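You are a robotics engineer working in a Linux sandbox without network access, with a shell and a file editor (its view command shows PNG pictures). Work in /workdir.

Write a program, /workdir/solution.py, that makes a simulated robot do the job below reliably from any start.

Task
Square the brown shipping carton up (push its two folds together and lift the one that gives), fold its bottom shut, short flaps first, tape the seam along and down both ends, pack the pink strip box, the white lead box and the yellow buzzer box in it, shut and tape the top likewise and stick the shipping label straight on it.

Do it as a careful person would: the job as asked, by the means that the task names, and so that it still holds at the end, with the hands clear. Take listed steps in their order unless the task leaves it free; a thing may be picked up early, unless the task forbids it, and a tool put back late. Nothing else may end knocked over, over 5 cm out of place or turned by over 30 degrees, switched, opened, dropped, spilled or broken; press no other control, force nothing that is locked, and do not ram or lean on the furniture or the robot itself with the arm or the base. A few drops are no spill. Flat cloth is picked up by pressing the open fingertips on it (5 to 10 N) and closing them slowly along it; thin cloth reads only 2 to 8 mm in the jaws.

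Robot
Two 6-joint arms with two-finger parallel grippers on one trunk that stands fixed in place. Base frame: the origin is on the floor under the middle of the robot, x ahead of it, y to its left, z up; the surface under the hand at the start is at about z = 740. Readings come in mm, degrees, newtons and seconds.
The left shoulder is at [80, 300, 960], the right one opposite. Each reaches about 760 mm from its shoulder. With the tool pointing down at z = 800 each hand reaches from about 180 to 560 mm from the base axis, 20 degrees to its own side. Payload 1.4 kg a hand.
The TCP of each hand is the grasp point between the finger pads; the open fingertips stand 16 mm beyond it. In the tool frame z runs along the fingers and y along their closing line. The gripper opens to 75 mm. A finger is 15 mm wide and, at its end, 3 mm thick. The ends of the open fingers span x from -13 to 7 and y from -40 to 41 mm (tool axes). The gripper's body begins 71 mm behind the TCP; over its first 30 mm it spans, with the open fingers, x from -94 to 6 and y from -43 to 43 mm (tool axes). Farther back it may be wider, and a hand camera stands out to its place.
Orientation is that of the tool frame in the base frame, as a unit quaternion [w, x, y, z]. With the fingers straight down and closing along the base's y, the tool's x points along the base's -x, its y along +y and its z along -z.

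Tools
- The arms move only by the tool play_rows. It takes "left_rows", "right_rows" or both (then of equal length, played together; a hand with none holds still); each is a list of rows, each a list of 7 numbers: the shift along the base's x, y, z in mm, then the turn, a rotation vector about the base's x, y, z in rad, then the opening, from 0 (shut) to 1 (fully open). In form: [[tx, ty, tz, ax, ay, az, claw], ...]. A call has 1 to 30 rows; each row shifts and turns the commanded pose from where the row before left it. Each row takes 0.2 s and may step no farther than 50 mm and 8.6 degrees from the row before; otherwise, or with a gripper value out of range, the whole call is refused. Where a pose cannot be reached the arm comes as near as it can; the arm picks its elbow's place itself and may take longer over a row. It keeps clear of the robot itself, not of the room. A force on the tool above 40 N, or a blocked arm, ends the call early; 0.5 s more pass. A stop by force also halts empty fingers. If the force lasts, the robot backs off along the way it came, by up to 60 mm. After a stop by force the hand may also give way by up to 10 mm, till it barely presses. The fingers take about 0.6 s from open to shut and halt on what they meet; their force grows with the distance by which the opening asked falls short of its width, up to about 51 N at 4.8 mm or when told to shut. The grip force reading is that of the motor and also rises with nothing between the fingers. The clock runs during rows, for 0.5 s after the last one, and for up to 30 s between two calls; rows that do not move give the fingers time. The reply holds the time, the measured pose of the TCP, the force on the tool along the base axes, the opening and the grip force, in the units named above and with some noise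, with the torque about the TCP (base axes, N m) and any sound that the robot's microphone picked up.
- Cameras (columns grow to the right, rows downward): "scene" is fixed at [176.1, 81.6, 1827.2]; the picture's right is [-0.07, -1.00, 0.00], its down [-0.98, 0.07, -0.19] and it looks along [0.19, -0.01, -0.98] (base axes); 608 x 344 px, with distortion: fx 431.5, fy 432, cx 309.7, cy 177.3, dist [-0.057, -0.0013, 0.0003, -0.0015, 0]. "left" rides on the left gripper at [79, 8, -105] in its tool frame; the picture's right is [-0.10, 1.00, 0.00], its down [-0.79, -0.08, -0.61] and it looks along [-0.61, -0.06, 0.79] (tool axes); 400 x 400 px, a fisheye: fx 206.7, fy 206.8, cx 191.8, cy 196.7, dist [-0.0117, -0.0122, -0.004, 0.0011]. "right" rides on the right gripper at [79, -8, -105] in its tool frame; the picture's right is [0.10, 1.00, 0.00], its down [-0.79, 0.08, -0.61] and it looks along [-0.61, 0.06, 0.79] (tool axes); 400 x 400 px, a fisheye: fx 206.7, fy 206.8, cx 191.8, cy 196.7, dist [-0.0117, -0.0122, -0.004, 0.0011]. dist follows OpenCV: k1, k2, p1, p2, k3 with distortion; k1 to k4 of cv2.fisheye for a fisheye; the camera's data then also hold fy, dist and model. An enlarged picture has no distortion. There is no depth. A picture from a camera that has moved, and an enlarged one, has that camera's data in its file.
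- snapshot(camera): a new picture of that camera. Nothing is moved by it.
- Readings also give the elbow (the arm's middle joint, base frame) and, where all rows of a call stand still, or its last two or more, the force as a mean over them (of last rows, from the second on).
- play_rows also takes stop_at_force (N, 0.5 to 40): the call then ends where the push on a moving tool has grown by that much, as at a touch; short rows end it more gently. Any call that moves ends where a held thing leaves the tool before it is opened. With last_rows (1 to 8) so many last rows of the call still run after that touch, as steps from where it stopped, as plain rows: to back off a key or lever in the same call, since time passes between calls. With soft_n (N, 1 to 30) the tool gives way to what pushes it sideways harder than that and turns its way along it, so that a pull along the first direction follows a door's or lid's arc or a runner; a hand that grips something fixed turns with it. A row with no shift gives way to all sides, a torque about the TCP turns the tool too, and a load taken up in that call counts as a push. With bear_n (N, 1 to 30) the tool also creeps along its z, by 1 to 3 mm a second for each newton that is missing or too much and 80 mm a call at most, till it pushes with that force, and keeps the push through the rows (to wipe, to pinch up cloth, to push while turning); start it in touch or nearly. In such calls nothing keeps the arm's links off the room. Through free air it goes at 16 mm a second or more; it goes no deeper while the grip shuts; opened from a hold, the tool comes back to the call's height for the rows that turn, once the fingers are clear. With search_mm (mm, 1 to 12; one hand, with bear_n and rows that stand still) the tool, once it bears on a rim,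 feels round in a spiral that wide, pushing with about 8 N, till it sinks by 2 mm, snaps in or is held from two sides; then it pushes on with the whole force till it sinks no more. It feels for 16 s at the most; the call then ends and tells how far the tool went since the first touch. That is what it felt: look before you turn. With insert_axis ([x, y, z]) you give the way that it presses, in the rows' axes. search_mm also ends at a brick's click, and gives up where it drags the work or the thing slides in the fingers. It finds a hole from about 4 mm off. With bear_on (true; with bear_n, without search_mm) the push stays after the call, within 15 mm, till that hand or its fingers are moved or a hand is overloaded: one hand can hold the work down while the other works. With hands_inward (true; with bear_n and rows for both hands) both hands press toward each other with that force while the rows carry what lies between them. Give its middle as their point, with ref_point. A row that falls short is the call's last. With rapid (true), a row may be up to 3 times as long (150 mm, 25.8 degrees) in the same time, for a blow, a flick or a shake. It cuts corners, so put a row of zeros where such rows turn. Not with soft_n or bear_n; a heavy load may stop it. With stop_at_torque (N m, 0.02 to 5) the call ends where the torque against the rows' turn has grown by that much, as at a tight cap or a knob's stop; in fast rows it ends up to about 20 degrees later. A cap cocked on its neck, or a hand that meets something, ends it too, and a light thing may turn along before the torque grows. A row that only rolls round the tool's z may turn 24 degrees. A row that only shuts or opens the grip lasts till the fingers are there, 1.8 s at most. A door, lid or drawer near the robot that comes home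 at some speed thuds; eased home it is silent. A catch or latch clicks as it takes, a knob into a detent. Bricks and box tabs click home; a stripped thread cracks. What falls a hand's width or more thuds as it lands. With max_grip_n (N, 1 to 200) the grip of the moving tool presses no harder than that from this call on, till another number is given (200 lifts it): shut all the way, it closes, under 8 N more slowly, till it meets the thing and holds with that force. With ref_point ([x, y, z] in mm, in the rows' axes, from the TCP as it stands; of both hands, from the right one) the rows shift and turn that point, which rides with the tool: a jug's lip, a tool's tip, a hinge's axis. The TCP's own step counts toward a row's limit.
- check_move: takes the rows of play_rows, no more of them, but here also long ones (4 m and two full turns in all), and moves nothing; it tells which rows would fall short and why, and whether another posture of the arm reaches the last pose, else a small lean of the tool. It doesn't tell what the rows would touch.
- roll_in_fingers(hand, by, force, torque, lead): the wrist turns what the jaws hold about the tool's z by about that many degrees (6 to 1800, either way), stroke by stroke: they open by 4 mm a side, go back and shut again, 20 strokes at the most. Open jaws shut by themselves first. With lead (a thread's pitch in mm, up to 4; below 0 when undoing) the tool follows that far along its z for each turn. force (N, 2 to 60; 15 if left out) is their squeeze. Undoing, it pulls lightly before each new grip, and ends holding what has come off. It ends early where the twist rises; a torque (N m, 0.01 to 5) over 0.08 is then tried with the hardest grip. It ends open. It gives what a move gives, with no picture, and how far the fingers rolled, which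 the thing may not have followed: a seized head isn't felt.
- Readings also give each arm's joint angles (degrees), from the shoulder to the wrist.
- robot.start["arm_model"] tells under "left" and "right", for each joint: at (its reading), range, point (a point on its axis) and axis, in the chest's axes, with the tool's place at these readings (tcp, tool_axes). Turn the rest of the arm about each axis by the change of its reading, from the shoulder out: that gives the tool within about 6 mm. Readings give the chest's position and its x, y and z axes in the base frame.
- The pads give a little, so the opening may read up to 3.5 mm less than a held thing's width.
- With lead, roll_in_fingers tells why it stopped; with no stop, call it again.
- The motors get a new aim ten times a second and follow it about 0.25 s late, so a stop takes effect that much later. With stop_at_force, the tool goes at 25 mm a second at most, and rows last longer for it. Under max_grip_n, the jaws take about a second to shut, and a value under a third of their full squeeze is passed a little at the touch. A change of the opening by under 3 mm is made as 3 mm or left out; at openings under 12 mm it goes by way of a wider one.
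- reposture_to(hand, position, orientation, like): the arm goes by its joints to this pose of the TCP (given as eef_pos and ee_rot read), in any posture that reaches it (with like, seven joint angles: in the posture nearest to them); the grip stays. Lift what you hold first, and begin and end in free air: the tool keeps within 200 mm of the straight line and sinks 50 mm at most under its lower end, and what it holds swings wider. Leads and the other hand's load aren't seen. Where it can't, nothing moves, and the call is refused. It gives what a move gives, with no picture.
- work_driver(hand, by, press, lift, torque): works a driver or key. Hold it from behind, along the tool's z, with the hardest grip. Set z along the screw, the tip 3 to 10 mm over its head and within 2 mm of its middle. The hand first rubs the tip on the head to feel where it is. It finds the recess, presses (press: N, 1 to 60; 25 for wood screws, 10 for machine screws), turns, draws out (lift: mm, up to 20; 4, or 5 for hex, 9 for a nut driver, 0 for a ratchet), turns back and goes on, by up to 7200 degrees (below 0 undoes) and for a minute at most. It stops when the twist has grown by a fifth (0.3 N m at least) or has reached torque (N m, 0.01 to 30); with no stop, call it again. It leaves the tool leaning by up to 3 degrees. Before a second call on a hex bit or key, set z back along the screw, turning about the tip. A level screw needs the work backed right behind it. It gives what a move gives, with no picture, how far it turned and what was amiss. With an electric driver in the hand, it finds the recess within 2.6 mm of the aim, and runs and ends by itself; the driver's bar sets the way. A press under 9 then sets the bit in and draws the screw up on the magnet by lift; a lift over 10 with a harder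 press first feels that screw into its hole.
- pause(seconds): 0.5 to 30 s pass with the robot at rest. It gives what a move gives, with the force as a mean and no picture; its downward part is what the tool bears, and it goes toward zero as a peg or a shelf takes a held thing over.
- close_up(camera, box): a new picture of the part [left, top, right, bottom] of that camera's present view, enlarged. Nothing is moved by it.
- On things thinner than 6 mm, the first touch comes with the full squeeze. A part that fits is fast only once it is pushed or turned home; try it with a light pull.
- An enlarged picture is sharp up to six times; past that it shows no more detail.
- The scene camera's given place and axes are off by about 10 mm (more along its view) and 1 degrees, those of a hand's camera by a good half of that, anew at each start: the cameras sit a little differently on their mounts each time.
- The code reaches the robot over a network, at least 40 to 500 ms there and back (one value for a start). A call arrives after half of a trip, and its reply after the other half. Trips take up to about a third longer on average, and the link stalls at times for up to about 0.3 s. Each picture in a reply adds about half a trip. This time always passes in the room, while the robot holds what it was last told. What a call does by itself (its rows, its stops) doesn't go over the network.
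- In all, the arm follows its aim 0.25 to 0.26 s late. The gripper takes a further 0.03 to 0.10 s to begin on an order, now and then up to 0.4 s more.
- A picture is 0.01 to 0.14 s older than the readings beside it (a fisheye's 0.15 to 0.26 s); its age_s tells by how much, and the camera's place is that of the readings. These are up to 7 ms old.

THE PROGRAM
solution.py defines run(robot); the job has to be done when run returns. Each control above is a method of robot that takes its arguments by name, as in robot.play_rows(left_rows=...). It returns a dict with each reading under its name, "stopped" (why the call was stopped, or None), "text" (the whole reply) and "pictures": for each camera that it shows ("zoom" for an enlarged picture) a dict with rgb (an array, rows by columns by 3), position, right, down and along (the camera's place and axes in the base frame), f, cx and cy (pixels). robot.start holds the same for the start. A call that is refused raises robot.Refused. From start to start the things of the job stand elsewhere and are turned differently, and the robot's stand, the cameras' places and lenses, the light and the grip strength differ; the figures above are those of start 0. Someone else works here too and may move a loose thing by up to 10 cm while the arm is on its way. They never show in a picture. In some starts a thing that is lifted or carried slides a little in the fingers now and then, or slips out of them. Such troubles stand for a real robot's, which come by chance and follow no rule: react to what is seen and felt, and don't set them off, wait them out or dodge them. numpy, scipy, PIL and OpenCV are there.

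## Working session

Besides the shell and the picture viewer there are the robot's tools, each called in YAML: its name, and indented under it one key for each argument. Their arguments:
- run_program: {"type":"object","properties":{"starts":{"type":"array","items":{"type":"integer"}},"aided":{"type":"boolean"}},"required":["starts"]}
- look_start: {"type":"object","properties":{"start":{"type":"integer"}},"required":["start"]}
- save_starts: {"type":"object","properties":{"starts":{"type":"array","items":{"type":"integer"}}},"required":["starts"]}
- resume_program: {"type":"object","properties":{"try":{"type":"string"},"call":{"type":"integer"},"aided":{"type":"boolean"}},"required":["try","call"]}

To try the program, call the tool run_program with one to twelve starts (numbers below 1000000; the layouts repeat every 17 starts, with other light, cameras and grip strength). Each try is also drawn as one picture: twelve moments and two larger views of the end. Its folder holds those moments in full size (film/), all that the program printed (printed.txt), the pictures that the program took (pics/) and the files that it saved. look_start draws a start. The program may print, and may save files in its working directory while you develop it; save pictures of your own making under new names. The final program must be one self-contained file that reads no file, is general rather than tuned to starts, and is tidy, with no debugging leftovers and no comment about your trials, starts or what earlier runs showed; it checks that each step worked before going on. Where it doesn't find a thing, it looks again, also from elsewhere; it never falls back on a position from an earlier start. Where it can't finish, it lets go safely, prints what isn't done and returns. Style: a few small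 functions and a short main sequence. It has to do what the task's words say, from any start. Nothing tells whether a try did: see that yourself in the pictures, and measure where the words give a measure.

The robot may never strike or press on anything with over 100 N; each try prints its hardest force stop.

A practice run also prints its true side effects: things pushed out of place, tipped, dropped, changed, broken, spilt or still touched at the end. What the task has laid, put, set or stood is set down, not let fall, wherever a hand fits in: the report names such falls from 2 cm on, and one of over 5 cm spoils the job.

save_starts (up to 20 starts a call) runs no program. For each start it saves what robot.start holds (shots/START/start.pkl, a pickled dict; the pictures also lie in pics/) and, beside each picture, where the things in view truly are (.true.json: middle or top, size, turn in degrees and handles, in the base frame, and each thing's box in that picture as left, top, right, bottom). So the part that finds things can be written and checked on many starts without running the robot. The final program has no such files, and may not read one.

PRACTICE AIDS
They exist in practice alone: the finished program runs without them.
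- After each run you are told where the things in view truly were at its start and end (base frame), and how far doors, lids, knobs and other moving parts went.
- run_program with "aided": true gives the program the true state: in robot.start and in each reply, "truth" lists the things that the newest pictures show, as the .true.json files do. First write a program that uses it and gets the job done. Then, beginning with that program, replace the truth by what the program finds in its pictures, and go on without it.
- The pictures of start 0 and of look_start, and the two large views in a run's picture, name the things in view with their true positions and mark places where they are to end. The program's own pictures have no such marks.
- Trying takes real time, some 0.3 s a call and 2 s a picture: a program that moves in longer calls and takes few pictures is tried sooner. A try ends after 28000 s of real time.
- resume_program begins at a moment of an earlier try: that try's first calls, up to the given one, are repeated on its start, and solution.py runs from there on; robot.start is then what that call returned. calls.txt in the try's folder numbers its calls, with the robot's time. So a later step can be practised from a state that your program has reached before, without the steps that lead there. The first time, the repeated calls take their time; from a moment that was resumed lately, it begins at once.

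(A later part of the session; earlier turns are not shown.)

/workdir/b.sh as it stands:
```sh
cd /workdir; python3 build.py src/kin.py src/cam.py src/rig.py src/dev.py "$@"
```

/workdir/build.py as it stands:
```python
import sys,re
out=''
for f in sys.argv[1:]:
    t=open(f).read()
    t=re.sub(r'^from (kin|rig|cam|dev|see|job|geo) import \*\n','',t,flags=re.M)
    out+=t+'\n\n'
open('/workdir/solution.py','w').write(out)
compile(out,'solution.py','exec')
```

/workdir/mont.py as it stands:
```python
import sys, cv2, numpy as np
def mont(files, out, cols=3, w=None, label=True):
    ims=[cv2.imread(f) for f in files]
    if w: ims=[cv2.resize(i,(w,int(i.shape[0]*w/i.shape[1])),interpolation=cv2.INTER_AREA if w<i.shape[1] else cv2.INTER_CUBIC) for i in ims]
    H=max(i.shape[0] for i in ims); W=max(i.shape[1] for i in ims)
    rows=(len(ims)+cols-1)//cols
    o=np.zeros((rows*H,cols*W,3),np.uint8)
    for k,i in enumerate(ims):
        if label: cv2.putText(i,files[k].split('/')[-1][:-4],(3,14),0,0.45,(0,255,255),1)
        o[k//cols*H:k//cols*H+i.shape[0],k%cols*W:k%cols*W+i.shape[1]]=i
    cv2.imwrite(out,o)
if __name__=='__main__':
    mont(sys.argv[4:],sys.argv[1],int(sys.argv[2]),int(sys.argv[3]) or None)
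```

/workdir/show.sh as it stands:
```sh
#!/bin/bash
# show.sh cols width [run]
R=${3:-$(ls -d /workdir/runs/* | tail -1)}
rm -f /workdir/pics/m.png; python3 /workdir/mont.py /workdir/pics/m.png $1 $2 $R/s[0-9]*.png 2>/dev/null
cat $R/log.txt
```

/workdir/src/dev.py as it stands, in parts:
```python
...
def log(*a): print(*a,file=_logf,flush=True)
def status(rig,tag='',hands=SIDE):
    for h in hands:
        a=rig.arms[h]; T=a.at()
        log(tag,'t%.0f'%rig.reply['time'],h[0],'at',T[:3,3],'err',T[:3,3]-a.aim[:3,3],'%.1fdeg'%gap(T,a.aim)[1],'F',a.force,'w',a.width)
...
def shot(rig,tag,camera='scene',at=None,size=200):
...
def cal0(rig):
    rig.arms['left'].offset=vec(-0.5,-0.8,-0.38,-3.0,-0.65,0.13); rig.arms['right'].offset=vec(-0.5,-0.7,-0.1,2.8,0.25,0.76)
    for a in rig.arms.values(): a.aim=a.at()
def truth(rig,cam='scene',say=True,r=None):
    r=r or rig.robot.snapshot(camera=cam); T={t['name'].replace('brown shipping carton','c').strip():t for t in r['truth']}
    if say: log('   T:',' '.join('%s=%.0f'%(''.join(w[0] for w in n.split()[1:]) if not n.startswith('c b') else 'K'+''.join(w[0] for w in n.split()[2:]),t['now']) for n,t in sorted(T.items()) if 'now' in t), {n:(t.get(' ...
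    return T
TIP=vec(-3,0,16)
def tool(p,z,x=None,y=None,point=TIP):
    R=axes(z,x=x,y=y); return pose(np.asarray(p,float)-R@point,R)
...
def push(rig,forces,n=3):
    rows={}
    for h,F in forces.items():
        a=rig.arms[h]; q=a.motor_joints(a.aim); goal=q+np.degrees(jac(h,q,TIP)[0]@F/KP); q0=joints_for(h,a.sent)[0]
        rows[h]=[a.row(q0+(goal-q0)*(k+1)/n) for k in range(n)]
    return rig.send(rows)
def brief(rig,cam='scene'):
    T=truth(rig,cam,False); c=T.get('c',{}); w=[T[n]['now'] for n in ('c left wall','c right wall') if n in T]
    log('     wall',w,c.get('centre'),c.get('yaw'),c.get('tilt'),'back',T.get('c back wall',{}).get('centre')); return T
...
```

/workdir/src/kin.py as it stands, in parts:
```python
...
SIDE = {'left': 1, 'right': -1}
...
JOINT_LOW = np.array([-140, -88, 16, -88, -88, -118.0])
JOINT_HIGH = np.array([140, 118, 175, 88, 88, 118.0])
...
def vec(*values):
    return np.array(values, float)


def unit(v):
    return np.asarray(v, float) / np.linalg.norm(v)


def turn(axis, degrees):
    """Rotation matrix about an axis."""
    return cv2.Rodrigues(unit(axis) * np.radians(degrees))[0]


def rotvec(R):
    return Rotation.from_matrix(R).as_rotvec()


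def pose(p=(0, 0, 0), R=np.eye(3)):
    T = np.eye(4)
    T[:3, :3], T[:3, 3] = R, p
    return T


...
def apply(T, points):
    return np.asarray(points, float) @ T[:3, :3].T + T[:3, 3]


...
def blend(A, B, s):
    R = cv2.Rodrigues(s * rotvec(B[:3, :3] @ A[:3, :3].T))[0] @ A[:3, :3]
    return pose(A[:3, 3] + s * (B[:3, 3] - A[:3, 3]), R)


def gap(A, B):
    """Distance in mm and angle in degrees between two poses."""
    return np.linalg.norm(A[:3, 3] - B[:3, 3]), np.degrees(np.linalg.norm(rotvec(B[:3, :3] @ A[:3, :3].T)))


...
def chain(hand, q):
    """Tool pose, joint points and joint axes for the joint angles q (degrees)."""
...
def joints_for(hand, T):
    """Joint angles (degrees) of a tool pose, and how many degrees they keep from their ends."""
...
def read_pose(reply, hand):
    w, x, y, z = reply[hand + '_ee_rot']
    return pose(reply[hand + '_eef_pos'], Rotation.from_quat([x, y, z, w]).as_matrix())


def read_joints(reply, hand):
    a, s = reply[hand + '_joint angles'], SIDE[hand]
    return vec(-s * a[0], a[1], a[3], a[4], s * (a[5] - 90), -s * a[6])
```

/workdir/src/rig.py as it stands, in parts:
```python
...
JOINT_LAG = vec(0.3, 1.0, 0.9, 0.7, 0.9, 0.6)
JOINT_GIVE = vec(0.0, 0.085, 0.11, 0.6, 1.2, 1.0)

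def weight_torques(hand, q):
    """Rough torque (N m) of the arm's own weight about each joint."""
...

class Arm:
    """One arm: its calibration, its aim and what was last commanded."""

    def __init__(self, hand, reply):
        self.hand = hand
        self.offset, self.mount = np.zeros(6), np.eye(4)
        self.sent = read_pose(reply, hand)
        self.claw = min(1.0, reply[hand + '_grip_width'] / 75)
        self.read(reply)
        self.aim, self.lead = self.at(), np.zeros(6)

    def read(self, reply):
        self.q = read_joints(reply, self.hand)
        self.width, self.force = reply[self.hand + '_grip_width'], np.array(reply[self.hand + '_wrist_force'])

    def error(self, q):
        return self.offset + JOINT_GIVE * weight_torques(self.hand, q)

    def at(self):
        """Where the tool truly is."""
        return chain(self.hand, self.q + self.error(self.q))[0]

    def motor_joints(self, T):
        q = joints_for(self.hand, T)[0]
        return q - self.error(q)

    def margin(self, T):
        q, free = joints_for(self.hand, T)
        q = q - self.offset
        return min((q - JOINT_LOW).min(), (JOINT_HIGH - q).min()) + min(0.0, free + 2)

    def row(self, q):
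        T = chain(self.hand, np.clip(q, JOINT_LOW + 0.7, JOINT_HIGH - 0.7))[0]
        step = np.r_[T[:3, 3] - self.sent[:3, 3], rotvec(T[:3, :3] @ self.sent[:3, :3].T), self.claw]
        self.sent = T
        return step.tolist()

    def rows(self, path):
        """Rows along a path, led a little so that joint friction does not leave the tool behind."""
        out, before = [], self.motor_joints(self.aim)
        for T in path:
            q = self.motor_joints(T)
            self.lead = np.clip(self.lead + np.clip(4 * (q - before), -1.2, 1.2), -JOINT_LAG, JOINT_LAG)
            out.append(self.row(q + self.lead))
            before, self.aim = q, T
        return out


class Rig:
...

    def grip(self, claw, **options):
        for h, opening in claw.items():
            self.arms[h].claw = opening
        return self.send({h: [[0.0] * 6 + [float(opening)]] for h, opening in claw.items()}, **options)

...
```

run_program:
  starts: [0]
  aided: true

```text
start 0: the program crashed; ended at 16 s after 19 calls; force stops 0; side effects: ship carton is still touched; ship carton right is still touched; ship carton back is still touched; picture: runs/011_start0/film.png
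truly, at the start (base frame, mm): pink strip box middle [420.0, 270.0, 758.0], turned 171.0 degrees; brown shipping carton inside top [348.0, 84.0, 818.0], turned -87.0 degrees; white lead box middle [317.0, 406.0, 759.0], turned -175.0 degrees; yellow buzzer box middle [477.0, 471.0, 757.0], turned 65.0 degrees; shipping label middle [613.0, -229.0, 815.0], turned -101.0 degrees; brown shipping carton back bottom flap middle [311.0, -68.0, 751.0], turned to 0.0 degrees (shut 90.0, open 0.0); brown shipping carton front bottom flap middle [303.0, 81.0, 742.0], turned to 0.0 degrees (shut 90.0, open 0.0); brown shipping carton left bottom flap middle [306.0, 117.0, 748.0], turned to 0.0 degrees (shut 90.0, open 0.0); brown shipping carton back wall middle [400.0, -64.0, 751.0], turned to 178.0 degrees (shut 90.0, open 0.0); brown shipping carton left wall middle [390.0, 121.0, 748.0], turned to 2.0 degrees (shut 90.0, open 0.0); brown shipping carton back top flap middle [489.0, -59.0, 751.0], turned to 0.0 degrees (shut 90.0, open 0.0); brown shipping carton front top flap middle [481.0, 91.0, 742.0], turned to 0.0 degrees (shut 90.0, open 0.0); brown shipping carton left top flap middle [475.0, 126.0, 748.0], turned to 0.0 degrees (shut 90.0, open 0.0)
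truly, at the end (base frame, mm): pink strip box middle [420.0, 270.0, 758.0], turned 171.0 degrees; brown shipping carton inside top [345.0, 88.0, 818.0], turned -85.0 degrees; white lead box middle [317.0, 406.0, 759.0], turned -175.0 degrees; yellow buzzer box middle [477.0, 471.0, 757.0], turned 65.0 degrees; shipping label middle [613.0, -229.0, 815.0], turned -101.0 degrees; brown shipping carton right wall middle [407.0, -92.0, 746.0], turned to 3.1 degrees (shut 90.0, open 0.0); brown shipping carton left wall middle [386.0, 128.0, 750.0], turned to 3.1 degrees (shut 90.0, open 0.0); brown shipping carton back wall middle [404.0, -56.0, 754.0], turned to 176.9 degrees (shut 90.0, open 0.0); brown shipping carton left bottom flap middle [301.0, 120.0, 750.0], turned to 0.0 degrees (shut 90.0, open 0.0); brown shipping carton left top flap middle [471.0, 136.0, 750.0], turned to 0.0 degrees (shut 90.0, open 0.0); brown shipping carton right bottom flap middle [322.0, -100.0, 746.0], turned to -0.0 degrees (shut 90.0, open 0.0); brown shipping carton back top flap middle [492.0, -48.0, 754.0], turned to 0.0 degrees (shut 90.0, open 0.0); brown shipping carton front bottom flap middle [301.0, 84.0, 742.0], turned to 0.0 degrees (shut 90.0, open 0.0); brown shipping carton back bottom flap middle [315.0, -65.0, 754.0], turned to 0.0 degrees (shut 90.0, open 0.0); brown shipping carton front top flap middle [478.0, 101.0, 742.0], turned to 0.0 degrees (shut 90.0, open 0.0); label feeder middle [638.0, -234.0, 777.0], turned -101.0 degrees
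truly, parts that move: brown shipping carton back bottom flap turns from 90 (shut) to 0 (open) degrees: 0 at the start, 0 to 0 on the way, 0 at the end; brown shipping carton front bottom flap turns from 90 (shut) to 0 (open) degrees: 0 at the start, 0 to 0 on the way, 0 at the end; brown shipping carton left bottom flap turns from 90 (shut) to 0 (open) degrees: 0 at the start, 0 to 0 on the way, 0 at the end; brown shipping carton back wall turns from 90 (shut) to 0 (open) degrees: 178 at the start, 176.9 to 178 on the way, 176.9 at the end; brown shipping carton left wall turns from 90 (shut) to 0 (open) degrees: 2 at the start, 2 to 3.1 on the way, 3.1 at the end; brown shipping carton back top flap turns from 90 (shut) to 0 (open) degrees: 0 at the start, 0 to 0 on the way, 0 at the end; brown shipping carton front top flap turns from 90 (shut) to 0 (open) degrees: 0 at the start, 0 to 0 on the way, 0 at the end; brown shipping carton left top flap turns from 90 (shut) to 0 (open) degrees: 0 at the start, 0 to 0 on the way, 0 at the end
Traceback (most recent call last):
  File "solution.py", line 367, in run
    push(rig,{'left':0*u,'right':0*u}); rig.move({'left':l(-125,60),'right':r(280,60)}); C=flat_frame(truth(rig))
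    ~~~~^^^^^^^^^^^^^^^^^^^^^^^^^^^^^^
  File "solution.py", line 344, in push
    return rig.send(rows)
           ~~~~~~~~^^^^^^
  File "solution.py", line 237, in send
    self.reply = self.robot.play_rows(**{h + '_rows': r[i:i + 30] for h, r in rows.items()}, **options)
                 ~~~~~~~~~~~~~~~~~~~~^^^^^^^^^^^^^^^^^^^^^^^^^^^^^^^^^^^^^^^^^^^^^^^^^^^^^^^^^^^^^^^^^^
Refused: row 1 steps farther than a row can; nothing moved
```

```bash
cd /workdir; ./show.sh 5 360 | cut -c1-170
```

```text
touch t7 l at [384.2 209.2 753.6] err [1.6 1.4 0.3] 0.5deg F [-2.3  1.9  1.8] w 0.0
touch t7 r at [ 403.9 -179.8  757.9] err [ 1.  -0.5  3. ] 0.4deg F [-4.5 -1.9  1.2] w 0.0
8 0 [386.3 203.5 754.7] [0.2 5.8 1.9] [ 405.6 -168.2  759. ] [ 1.3 -5.4  0.9]
     wall [2.0] None None None back [400.0, -57.0, 751.0]
16 0 [384.3 202.3 754.3] [-1.2 12.7  1.8] [ 406.8 -165.3  759. ] [  0.9 -13.4   2.9]
     wall [2.0] None None None back [400.0, -57.0, 751.0]
24 0 [384.4 200.7 755.2] [-4.2 19.9  1.6] [ 407.2 -162.8  759. ] [  0.3 -20.    2.7]
     wall [2.0] None None None back [400.0, -57.0, 751.0]
30 0 [383.4 199.4 755.1] [-0.5 26.   4.2] [ 408.5 -160.1  759.7] [ -0.5 -25.9   1.7]
     wall [2.1] None None None back [400.0, -57.0, 751.0]
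30 3 [383.8 199.4 755. ] [-0.3 25.4  2.8] [ 409.1 -160.7  760.3] [  0.6 -25.2   0.7]
     wall [2.1] None None None back [401.0, -57.0, 751.0]
30 6 [383.1 199.4 754.8] [-1.3 26.2  3.9] [ 411.2 -160.   761.5] [  0.1 -25.7  -0.6]
     wall [2.6] None None None back [402.0, -57.0, 753.0]
30 9 [383.1 199.3 754.8] [-0.5 27.   3.5] [ 413.7 -159.4  763.4] [  2.5 -25.2  -1.4]
     wall [3.1] None None None back [404.0, -56.0, 754.0]
```

```bash
cd /workdir; python3 - <<'EOF'
s=open('src/rig.py').read()
a=s.index('class Arm:'); b=s.index('    def grip(self')
new='''class Arm:
    """One arm: its calibration, its aim, the push it keeps up and what was last commanded."""

    def __init__(self, hand, reply):
        self.hand = hand
        self.offset, self.mount = np.zeros(6), np.eye(4)
        self.sent = read_pose(reply, hand)
        self.claw = min(1.0, reply[hand + '_grip_width'] / 75)
        self.push, self.point = np.zeros(3), TIP
        self.weight, self.weight_at = 0.0, np.zeros(3)
        self.lead, self.trim = np.zeros(6), np.zeros(6)
        self.read(reply)
        self.aim = self.at()

    def read(self, reply):
        self.q = read_joints(reply, self.hand)
        self.width, self.force = reply[self.hand + '_grip_width'], np.array(reply[self.hand + '_wrist_force'])

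    def error(self, q):
        return self.offset + JOINT_GIVE * weight_torques(self.hand, q)

    def strain(self):
        """Degrees by which the joints trail their command beyond friction."""
        trail = joints_for(self.hand, self.sent)[0] - self.q
        return trail - np.clip(trail, -JOINT_LAG, JOINT_LAG)

    def at(self):
        """Where the tool truly is."""
        return chain(self.hand, self.q + self.error(self.q) - JOINT_GIVE * JOINT_SPRING * self.strain())[0]

    def motor_joints(self, T):
        q = joints_for(self.hand, T)[0]
        return q - self.error(q)

    def margin(self, T):
        q, free = joints_for(self.hand, T)
        q = q - self.offset
        return min((q - JOINT_LOW).min(), (JOINT_HIGH - q).min()) + min(0.0, free + 2)

    def effort(self, q, push):
        """Extra joint angles that make the tool push with this force and bear its load."""
        T, points, directions = chain(self.hand, q)
        moments = np.cross(apply(T, self.point) - points, push) + np.cross(apply(T, self.weight_at) - points, self.weight * Z)
        return (moments * directions).sum(1) / 1000 * (1 / JOINT_SPRING + JOINT_GIVE)

    def command(self, T, push):
        """The pose to command, led a little so that joint friction does not leave the tool behind."""
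        q = self.motor_joints(T)
        self.lead = np.clip(self.lead + np.clip(4 * (q - self.motor_joints(self.aim)), -1.2, 1.2), -JOINT_LAG, JOINT_LAG)
        self.aim, self.push = T, push
        return self.pose_for(q + self.lead + self.trim + self.effort(q, push))

    def pose_for(self, q):
        return chain(self.hand, np.clip(q, JOINT_LOW + 0.7, JOINT_HIGH - 0.7))[0]

    def row(self, T):
        step = np.r_[T[:3, 3] - self.sent[:3, 3], rotvec(T[:3, :3] @ self.sent[:3, :3].T), self.claw]
        self.sent = T
        return step.tolist()


class Rig:
    def __init__(self, robot):
        self.robot, self.reply = robot, robot.start
        self.arms = {hand: Arm(hand, robot.start) for hand in SIDE}

    def send(self, commands, **options):
        """Play commanded poses, one a row; steps that are too long for a row are split."""
        fine = {h: [self.arms[h].sent] for h in commands}
        for goals in zip(*commands.values()):
            starts = [poses[-1] for poses in fine.values()]
            parts = int(max(max(gap(a, b) / vec(48, 8.3)) for a, b in zip(starts, goals))) + 1
            for poses, a, b in zip(fine.values(), starts, goals):
                poses += [blend(a, b, (k + 1) / parts) for k in range(parts)]
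        for i in range(1, len(poses), 30):
            rows = {h + '_rows': [self.arms[h].row(T) for T in fine[h][i:i + 30]] for h in fine}
            self.reply = self.robot.play_rows(**rows, **options)
            for arm in self.arms.values():
                arm.read(self.reply)
            if self.reply['stopped'] or 'out of reach' in self.reply['text']:
                log('STOP', self.reply['text'])
                return False
        return True

    def move(self, paths, claw=None, push=None, speed=100.0, spin=25.0, rest=0, **options):
        """Both hands pass their poses together, at mm and degrees a second at most, and build up a push."""
        size = max(len(p) if isinstance(p, list) else 1 for p in paths.values())

        def spread(first, values):
            values = [first] + (values if isinstance(values, list) else [values])
            return values + values[-1:] * (size + 1 - len(values))
        pushes = {h: spread(self.arms[h].push, (push or {}).get(h, self.arms[h].push)) for h in paths}
        paths = {h: spread(self.arms[h].aim, p) for h, p in paths.items()}
        seconds = [max(max(*(gap(paths[h][k], paths[h][k + 1]) / vec(speed, spin)),
                           np.linalg.norm(pushes[h][k + 1] - pushes[h][k]) / 20, 1e-4) for h in paths) for k in range(size)]
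        clock = np.r_[0, np.cumsum(seconds)]
        marks = np.interp(np.linspace(0, clock[-1], int(np.ceil(clock[-1] / 0.2)) + 1)[1:], clock, np.arange(size + 1))
        marks = [(min(int(m), size - 1), m - min(int(m), size - 1)) for m in list(marks) + [size] * rest]
        commands = {}
        for h, p in paths.items():
            arm, f = self.arms[h], pushes[h]
            arm.claw = (claw or {}).get(h, arm.claw)
            poses = [blend(p[k], p[k + 1], s) for k, s in marks]
            worst = min(poses, key=arm.margin)
            if arm.margin(worst) < 0:
                log('UNREACHABLE', h, worst[:3, 3], joints_for(h, worst))
            commands[h] = [arm.command(T, f[k] + s * (f[k + 1] - f[k])) for T, (k, s) in zip(poses, marks)]
        return self.send(commands, **options)

    def swing(self, goals, claw=None):
        """A move through free air, straight in the joints."""
        ends = {h: (joints_for(h, self.arms[h].aim)[0], joints_for(h, T)[0]) for h, T in goals.items()}
        paths = {h: [chain(h, a + (b - a) * s)[0] for s in np.linspace(0, 1, 9)[1:]] for h, (a, b) in ends.items()}
        return self.move(paths, claw, speed=170, spin=32)

    def settle(self, *hands, within=2.0, tries=3):
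        """Small corrections in free air until the tools are at their aims."""
        for _ in range(tries):
            commands = {}
            for h in hands:
                arm = self.arms[h]
                if np.linalg.norm(apply(arm.at(), arm.point) - apply(arm.aim, arm.point)) > within:
                    goal = arm.motor_joints(arm.aim)
                    held = arm.trim + arm.effort(goal, arm.push)
                    miss, pull = goal - arm.q, joints_for(h, arm.sent)[0] - held - arm.q
                    way = np.sign(miss)
                    lead = way * np.clip(way * pull, 0.7 * JOINT_LAG, 3 * JOINT_LAG)
                    arm.lead = np.where(np.abs(miss) > 0.15, lead, pull - miss)
                    commands[h] = [arm.pose_for(goal + arm.lead + held)]
            if not commands:
                break
            self.send(commands)

'''
s=s[:a]+new+s[b:]
s=s.replace("return self.send({h: [[0.0] * 6 + [float(opening)]] for h, opening in claw.items()}, **options)","return self.send({h: [self.arms[h].sent] for h in claw}, **options)")
s=s.replace("JOINT_GIVE = vec(0.0, 0.085, 0.11, 0.6, 1.2, 1.0)","JOINT_GIVE = vec(0.06, 0.085, 0.11, 0.5, 0.5, 0.5)\nJOINT_SPRING = np.radians(vec(80, 80, 80, 10, 10, 10))\nTIP = vec(-3, 0, 16)")
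open('src/rig.py','w').write(s)
d=open('src/dev.py').read()
d=d[:d.index('KP=vec')]+d[d.index('def brief'):]
d=d.replace("TIP=vec(-3,0,16)\n","")
open('src/dev.py','w').write(d)
EOF
cat > src/exp4.py <<'EOF'
def run(robot):
    rig=Rig(robot); cal0(rig); L,R=rig.arms['left'],rig.arms['right']
    C=pose((392,86,740),turn(Z,-87)); u,v=C[:3,0],C[:3,1]
    P=lambda a,z:apply(C,(a,0,z))
    zl=unit(-Z+0.55*u); zr=unit(-Z-0.15*u)
    l=lambda a,z,k=0.55:tool(P(a,z),-Z+k*u,x=-v); r=lambda a,z,k=0.15:tool(P(a,z),-Z-k*u,x=-v)
    rig.move({'left':l(-125,60),'right':r(280,60)},claw={'left':0,'right':0})
    rig.move({'left':l(-122,3),'right':r(275,3)},speed=60); rig.settle('left','right')
    rig.move({'left':l(-116,0),'right':r(263,0)},speed=30); status(rig,'touch')
    for th,F in ((2,32),(6,30),(12,20),(25,12),(45,8),(70,6),(90,5)):
        a=np.radians(th); k=0.15+th/90*0.7
        ok=rig.move({'left':l(-116,0),'right':r(113+150*np.cos(a)+th/90*3,-5+150*np.sin(a)-th/90*5,k)},push={'left':F*u-4*Z,'right':-F*u},speed=30); log(th,L.at()[:3,3],L.force,R.at()[:3,3]-R.aim[:3,3],R.force); brief(rig)
        if th in(25,90): shot(rig,'end',at=P(75,30),size=160)
    shot(rig,'r','right')
    rig.move({'left':L.aim,'right':R.aim},push={'left':0*u,'right':0*u}); brief(rig)
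    rig.move({'right':r(150,140,.85)},speed=30); truth(rig); robot.pause(seconds=10); truth(rig)
    shot(rig,'end',at=P(75,30),size=160)
EOF
./b.sh src/exp4.py
```

```text
(no output)
```

run_program:
  starts: [0]
  aided: true

```text
start 0: the program ran to its end; ended at 39 s after 30 calls; force stops 0; side effects: ship carton is still touched; sample strips is still touched; picture: runs/012_start0/film.png
truly, at the start (base frame, mm): pink strip box middle [420.0, 270.0, 758.0], turned 171.0 degrees; brown shipping carton inside top [348.0, 84.0, 818.0], turned -87.0 degrees; white lead box middle [317.0, 406.0, 759.0], turned -175.0 degrees; yellow buzzer box middle [477.0, 471.0, 757.0], turned 65.0 degrees; shipping label middle [613.0, -229.0, 815.0], turned -101.0 degrees; brown shipping carton back bottom flap middle [311.0, -68.0, 751.0], turned to 0.0 degrees (shut 90.0, open 0.0); brown shipping carton front bottom flap middle [303.0, 81.0, 742.0], turned to 0.0 degrees (shut 90.0, open 0.0); brown shipping carton left bottom flap middle [306.0, 117.0, 748.0], turned to 0.0 degrees (shut 90.0, open 0.0); brown shipping carton back wall middle [400.0, -64.0, 751.0], turned to 178.0 degrees (shut 90.0, open 0.0); brown shipping carton left wall middle [390.0, 121.0, 748.0], turned to 2.0 degrees (shut 90.0, open 0.0); brown shipping carton back top flap middle [489.0, -59.0, 751.0], turned to 0.0 degrees (shut 90.0, open 0.0); brown shipping carton front top flap middle [481.0, 91.0, 742.0], turned to 0.0 degrees (shut 90.0, open 0.0); brown shipping carton left top flap middle [475.0, 126.0, 748.0], turned to 0.0 degrees (shut 90.0, open 0.0)
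truly, at the end (base frame, mm): brown shipping carton middle [388.0, 92.0, 742.0], turned -85.0 degrees; pink strip box middle [420.0, 272.0, 758.0], turned 171.0 degrees; brown shipping carton inside top [344.0, 88.0, 818.0], turned -85.0 degrees; white lead box middle [317.0, 406.0, 759.0], turned -175.0 degrees; yellow buzzer box middle [477.0, 471.0, 757.0], turned 65.0 degrees; shipping label middle [613.0, -229.0, 815.0], turned -101.0 degrees; brown shipping carton left wall middle [385.0, 127.0, 748.0], turned to 2.0 degrees (shut 90.0, open 0.0); brown shipping carton left bottom flap middle [301.0, 120.0, 748.0], turned to 0.0 degrees (shut 90.0, open 0.0); brown shipping carton left top flap middle [470.0, 135.0, 748.0], turned to 0.0 degrees (shut 90.0, open 0.0); brown shipping carton front bottom flap middle [300.0, 84.0, 742.0], turned to 0.0 degrees (shut 90.0, open 0.0); brown shipping carton right wall middle [405.0, -92.0, 744.0], turned to 2.0 degrees (shut 90.0, open 0.0); brown shipping carton front top flap middle [477.0, 101.0, 742.0], turned to 0.0 degrees (shut 90.0, open 0.0); brown shipping carton back wall middle [402.0, -57.0, 751.0], turned to 178.0 degrees (shut 90.0, open 0.0); brown shipping carton right bottom flap middle [321.0, -100.0, 744.0], turned to -0.0 degrees (shut 90.0, open 0.0); brown shipping carton back top flap middle [491.0, -49.0, 751.0], turned to 0.0 degrees (shut 90.0, open 0.0); brown shipping carton back bottom flap middle [314.0, -65.0, 751.0], turned to 0.0 degrees (shut 90.0, open 0.0)
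truly, parts that move: brown shipping carton back bottom flap turns from 90 (shut) to 0 (open) degrees: 0 at the start, 0 to 0 on the way, 0 at the end; brown shipping carton front bottom flap turns from 90 (shut) to 0 (open) degrees: 0 at the start, 0 to 0 on the way, 0 at the end; brown shipping carton left bottom flap turns from 90 (shut) to 0 (open) degrees: 0 at the start, 0 to 0 on the way, 0 at the end; brown shipping carton back wall turns from 90 (shut) to 0 (open) degrees: 178 at the start, 178 to 178 on the way, 178 at the end; brown shipping carton left wall turns from 90 (shut) to 0 (open) degrees: 2 at the start, 2 to 2 on the way, 2 at the end; brown shipping carton back top flap turns from 90 (shut) to 0 (open) degrees: 0 at the start, 0 to 0 on the way, 0 at the end; brown shipping carton front top flap turns from 90 (shut) to 0 (open) degrees: 0 at the start, 0 to 0 on the way, 0 at the end; brown shipping carton left top flap turns from 90 (shut) to 0 (open) degrees: 0 at the start, 0 to 0 on the way, 0 at the end
```

```bash
cd /workdir; ./show.sh 4 450 | cut -c1-170
```

```text
touch t9 l at [381.9 210.4 755.3] err [-0.6  1.1  1.3] 0.1deg F [-0.3  0.4  4.3] w 0.0
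touch t9 r at [ 404.7 -178.1  759. ] err [1.8 1.1 3.2] 0.5deg F [-3.7 -1.7  2.1] w 0.0
STOP time: 11.6
left_eef_pos: [364.6, 208.1, 754.6]
left_ee_rot: [-0.03, -0.042, 0.967, -0.251]
left_wrist_force: [-1.9, 2.1, 1.5]
left_torque: [0.02, -0.02, 0.04]
left_grip_width: 0.0
left_grasp_force: 38.0
left_joint angles: [1.3, 40.5, 0.0, 112.3, 28.8, 60.8, 5.8]
left_elbow: [251.1, 295.9, 1161.1]
right_eef_pos: [424.2, -162.4, 759.1]
right_ee_rot: [0.043, -0.051, 0.993, 0.1]
right_wrist_force: [1.0, -2.3, -0.6]
right_torque: [0.0, 0.06, 0.03]
right_grip_width: 0.0
right_grasp_force: 38.0
right_joint angles: [15.3, 43.0, 0.0, 98.3, 31.2, 79.8, 10.1]
right_elbow: [252.9, -247.1, 1153.1]
left joints allow a turn about the tool's z of: [130.0, -110.0]
right joints allow a turn about the tool's z of: [110.0, -130.0]
chest position: [-0.2, -0.0, 960.1]
chest axes: [[1.0, 0.0001, 0.0], [-0.0001, 1.0, 0.0], [0.0, 0.0, 1.0]]
stops so far: 1
stopped in row 9 (right hand): the arm was blocked; the commanded pose is now the measured one
2 [376.6 213.3 750.7] [-1.9  2.1  1.5] [ 8.8 -1.6  1.6] [ 1.  -2.3 -0.6]
     wall [2.0] None None None back [403.0, -56.0, 751.0]
6 [376.8 213.8 750.6] [0.3 0.8 2.1] [ 8.8 -4.9 -1.8] [ 3.5  1.3 -2. ]
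     wall [2.0] None None None back [402.0, -57.0, 751.0]
12 [377.  213.6 750.5] [-0.2 -3.  10.6] [ 17.1 -43.7 -20.2] [-1.5 -0.1 -0.1]
     wall [2.0] None None None back [402.0, -57.0, 751.0]
25 [377.2 212.5 751. ] [-1.9 -5.5 18.5] [ 18.4 -83.7 -42.8] [ 0.2  0.6 -2.3]
     wall [2.0] None None None back [402.0, -57.0, 751.0]
45 [377.3 211.7 751.1] [ -1.1 -10.3  22.1] [  20.  -107.9  -47.2] [ 1.1 -0.1 -1.8]
     wall [2.0] [388.0, 92.0, 742.0] -85.0 0 back [402.0, -57.0, 751.0]
70 [377.  211.3 751. ] [ -2.5 -10.3  23.8] [  21.2 -121.2  -49.7] [-0.2  0.7 -1.8]
     wall [2.0] [388.0, 92.0, 742.0] -85.0 0 back [402.0, -57.0, 751.0]
90 [377.  210.9 751.1] [ -2.8 -10.5  26.6] [  20.4 -128.6  -47.1] [-3.3 -1.9 -0.4]
     wall [2.0] [388.0, 92.0, 742.0] -85.0 0 back [402.0, -57.0, 751.0]
     wall [2.0] [388.0, 92.0, 742.0] -85.0 0 back [402.0, -57.0, 751.0]
   T: Kbf=0 Ktf=0 Kw=178 fbf=0 ftf=0 lbf=0 ltf=0 lw=2 rbf=-0 {'c': ([388.0, 92.0, 742.0], -85.0, 0), 'c inside': ([344.0, 88.0, 818.0], -85.0, None)}
   T: Kbf=0 Ktf=0 Kw=178 fbf=0 ftf=0 lbf=0 ltf=0 lw=2 rbf=-0 {'c': ([388.0, 92.0, 742.0], -85.0, 0), 'c inside': ([344.0, 88.0, 818.0], -85.0, None)}
```

View /workdir/pics/m.png

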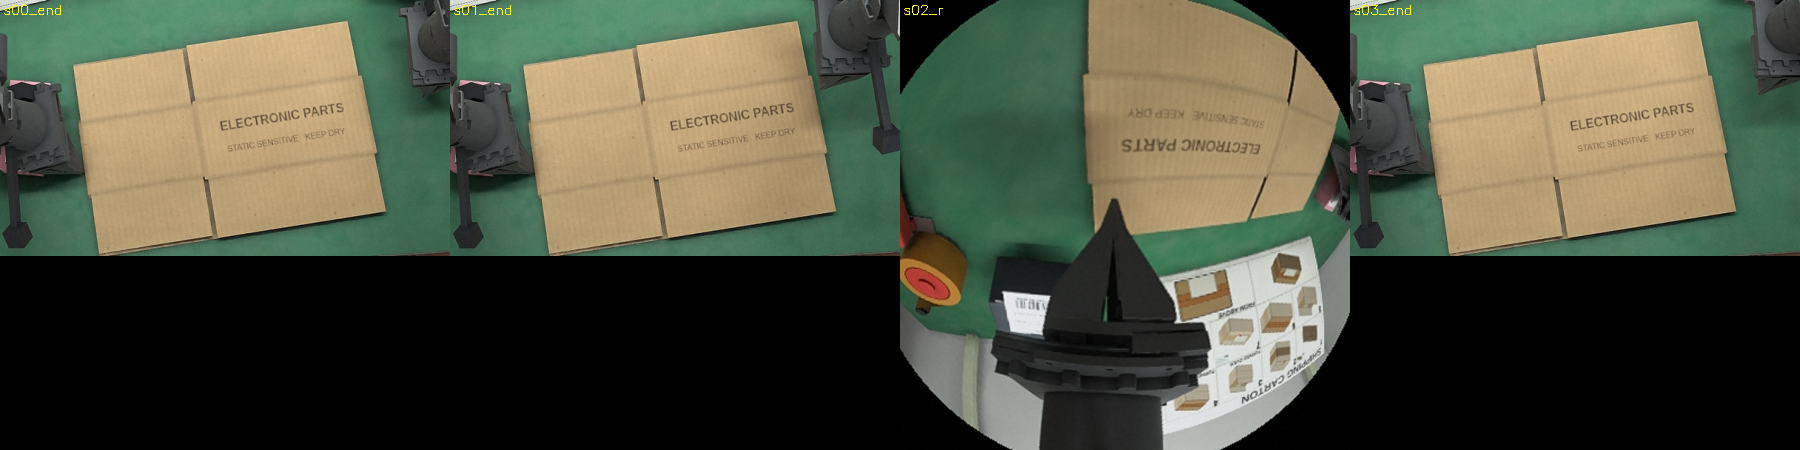

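```bash
cd /workdir; python3 - <<'EOF'
s=open('src/rig.py').read()
s=s.replace("""                log('STOP', self.reply['text'])
                return False""","""                log('STOP', self.reply['stopped'], [l for l in self.reply['text'].split('\\n') if 'reach' in l or 'stop' in l])
                for h in fine:
                    self.arms[h].rest_here(self.reply)
                return False""")
s=s.replace("""        self.sent = read_pose(reply, hand)
        self.claw""","""        self.claw""").replace("""        self.push, self.point = np.zeros(3), TIP
        self.weight, self.weight_at = 0.0, np.zeros(3)
        self.lead, self.trim = np.zeros(6), np.zeros(6)
        self.read(reply)
        self.aim = self.at()
""","""        self.point, self.weight, self.weight_at = TIP, 0.0, np.zeros(3)
        self.read(reply)
        self.rest_here(reply)

    def rest_here(self, reply):
        \"\"\"At the start and after a stop, the commanded pose is the measured one.\"\"\"
        self.sent = read_pose(reply, self.hand)
        self.push, self.lead, self.trim = np.zeros(3), np.zeros(6), np.zeros(6)
        self.aim = self.at()
""")
open('src/rig.py','w').write(s)
e=open('src/exp4.py').read()
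e=e.replace("((2,32),(6,30),","((2,10),(2,18),(2,26),(2,32),(6,30),")
open('src/exp4.py','w').write(e)
EOF
./b.sh src/exp4.py
```

```text
(no output)
```

run_program:
  starts: [0]
  aided: true

```text
start 0: the program ran to its end; ended at 47 s after 36 calls; force stops 0; side effects: ship carton right is still touched; ship carton left is still touched; sample strips is still touched; picture: runs/013_start0/film.png
truly, at the start (base frame, mm): pink strip box middle [420.0, 270.0, 758.0], turned 171.0 degrees; brown shipping carton inside top [348.0, 84.0, 818.0], turned -87.0 degrees; white lead box middle [317.0, 406.0, 759.0], turned -175.0 degrees; yellow buzzer box middle [477.0, 471.0, 757.0], turned 65.0 degrees; shipping label middle [613.0, -229.0, 815.0], turned -101.0 degrees; brown shipping carton back bottom flap middle [311.0, -68.0, 751.0], turned to 0.0 degrees (shut 90.0, open 0.0); brown shipping carton front bottom flap middle [303.0, 81.0, 742.0], turned to 0.0 degrees (shut 90.0, open 0.0); brown shipping carton left bottom flap middle [306.0, 117.0, 748.0], turned to 0.0 degrees (shut 90.0, open 0.0); brown shipping carton back wall middle [400.0, -64.0, 751.0], turned to 178.0 degrees (shut 90.0, open 0.0); brown shipping carton left wall middle [390.0, 121.0, 748.0], turned to 2.0 degrees (shut 90.0, open 0.0); brown shipping carton back top flap middle [489.0, -59.0, 751.0], turned to 0.0 degrees (shut 90.0, open 0.0); brown shipping carton front top flap middle [481.0, 91.0, 742.0], turned to 0.0 degrees (shut 90.0, open 0.0); brown shipping carton left top flap middle [475.0, 126.0, 748.0], turned to 0.0 degrees (shut 90.0, open 0.0)
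truly, at the end (base frame, mm): pink strip box middle [412.0, 296.0, 758.0], turned 179.0 degrees; brown shipping carton inside top [338.0, 153.0, 853.0], turned -82.0 degrees; white lead box middle [317.0, 406.0, 759.0], turned -175.0 degrees; yellow buzzer box middle [477.0, 471.0, 757.0], turned 65.0 degrees; shipping label middle [613.0, -229.0, 815.0], turned -101.0 degrees; brown shipping carton left wall middle [381.0, 167.0, 774.0], turned to 2.0 degrees (shut 90.0, open 0.0); brown shipping carton right wall middle [412.0, -38.0, 850.0], turned to 2.0 degrees (shut 90.0, open 0.0); brown shipping carton left bottom flap middle [297.0, 154.0, 774.0], turned to 0.0 degrees (shut 90.0, open 0.0); brown shipping carton right top flap middle [496.0, -25.0, 850.0], turned to -0.0 degrees (shut 90.0, open 0.0); brown shipping carton back wall middle [406.0, -3.0, 843.0], turned to 178.0 degrees (shut 90.0, open 0.0); brown shipping carton right bottom flap middle [327.0, -50.0, 850.0], turned to 0.0 degrees (shut 90.0, open 0.0); brown shipping carton left top flap middle [465.0, 179.0, 774.0], turned to 0.1 degrees (shut 90.0, open 0.0); brown shipping carton front bottom flap middle [298.0, 119.0, 781.0], turned to 0.1 degrees (shut 90.0, open 0.0); brown shipping carton back top flap middle [494.0, 10.0, 843.0], turned to 0.0 degrees (shut 90.0, open 0.0); brown shipping carton front top flap middle [474.0, 145.0, 781.0], turned to 0.0 degrees (shut 90.0, open 0.0); brown shipping carton back bottom flap middle [318.0, -16.0, 843.0], turned to 0.0 degrees (shut 90.0, open 0.0)
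truly, parts that move: brown shipping carton back bottom flap turns from 90 (shut) to 0 (open) degrees: 0 at the start, 0 to 0 on the way, 0 at the end; brown shipping carton front bottom flap turns from 90 (shut) to 0 (open) degrees: 0 at the start, 0 to 0.1 on the way, 0.1 at the end; brown shipping carton left bottom flap turns from 90 (shut) to 0 (open) degrees: 0 at the start, 0 to 0 on the way, 0 at the end; brown shipping carton back wall turns from 90 (shut) to 0 (open) degrees: 178 at the start, 178 to 178 on the way, 178 at the end; brown shipping carton left wall turns from 90 (shut) to 0 (open) degrees: 2 at the start, 2 to 2 on the way, 2 at the end; brown shipping carton back top flap turns from 90 (shut) to 0 (open) degrees: 0 at the start, 0 to 0 on the way, 0 at the end; brown shipping carton front top flap turns from 90 (shut) to 0 (open) degrees: 0 at the start, 0 to 0 on the way, 0 at the end; brown shipping carton left top flap turns from 90 (shut) to 0 (open) degrees: 0 at the start, 0 to 0.1 on the way, 0.1 at the end
```

```bash
cd /workdir; ./show.sh 4 450 | cut -c1-170
```

```text
touch t9 l at [381.9 210.4 755.3] err [-0.6  1.1  1.3] 0.1deg F [0.2 0.1 2.9] w 0.0
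touch t9 r at [ 404.6 -178.8  757.5] err [1.7 0.4 1.7] 0.5deg F [-4.2 -1.8  1.3] w 0.0
2 [381.4 206.2 753.8] [-0.5  9.6  6.5] [3.7 9.  2.7] [-1.2 -8.7  0.8]
     wall [2.0] None None None back [401.0, -56.0, 751.0]
2 [381.2 207.3 753.4] [-0.9 16.8  7.4] [5.  8.8 3.1] [  1.  -14.9   2.2]
     wall [2.0] None None None back [401.0, -56.0, 751.0]
2 [378.2 208.7 752.6] [-2.1 25.2  4.1] [7.5 9.6 2.3] [  0.5 -23.2   3.4]
     wall [2.0] None None None back [402.0, -56.0, 751.0]
STOP stopped in row 2 (right hand): the arm was blocked; the commanded pose is now the measured one ['stops so far: 1', 'stopped in row 2 (right hand): the arm was blocke
2 [376.9 204.5 753.7] [-1.   2.6  2.2] [0. 0. 0.] [ 0.7 -1.5  1.1]
     wall [2.0] None None None back [403.0, -55.0, 751.0]
STOP stopped in row 8 (right hand): the arm was blocked; the commanded pose is now the measured one ['stops so far: 2', 'stopped in row 8 (right hand): the arm was blocke
6 [376.9 204.6 753.7] [0.2 2.9 1.1] [0. 0. 0.] [ 0.4 -1.6 -0.9]
     wall [2.0] None None None back [404.0, -55.0, 751.0]
12 [376.8 207.5 752.8] [-3.3 18.3  1.1] [10.6 10.  -3.2] [  5.9 -15.9  -0.9]
     wall [2.0] None None None back [403.0, -54.0, 764.0]
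25 [377.  206.  753.2] [-3.2 11.4  0.6] [15.   4.2 -0.8] [  2.3 -11.5  -0.4]
     wall [2.0] None None None back [406.0, -51.0, 788.0]
45 [377.6 206.1 753.6] [-3.7  7.5  2.9] [ 16.  -15.2  -2.7] [  2.1 -12.1   2. ]
     wall [2.0] [391.0, 98.0, 769.0] -84.0 14 back [406.0, -44.0, 815.0]
70 [376.9 210.2 753.4] [-3.1  7.9  4.8] [ 51.  -44.6  -0.3] [  4.9 -17.8   4.7]
     wall [2.0] [401.0, 108.0, 780.0] -78.0 20 back [430.0, -26.0, 841.0]
90 [376.7 212.6 753.7] [-4.1  9.3  5.5] [117.4 -46.6  36.5] [  6.4 -18.7  10. ]
     wall [2.0] [421.0, 124.0, 794.0] -65.0 28 back [475.0, 9.0, 872.0]
STOP stopped in row 2 (right hand): the arm was blocked (hand on something outside); the commanded pose is now the measured one ['stops so far: 3', 'stopped in row 2 (rig
     wall [2.0, 2.0] None None None back [466.0, 13.0, 869.0]
   T: Kbf=0 Ktf=0 Kw=178 fbf=0 ftf=0 lbf=0 ltf=0 lw=2 rbf=0 rw=2 {'c inside': ([340.0, 151.0, 853.0], -80.0, None)}
   T: Kbf=0 Ktf=0 Kw=178 fbf=0 ftf=0 lbf=0 ltf=0 lw=2 rbf=0 rw=2 {'c inside': ([338.0, 153.0, 853.0], -82.0, None)}
```

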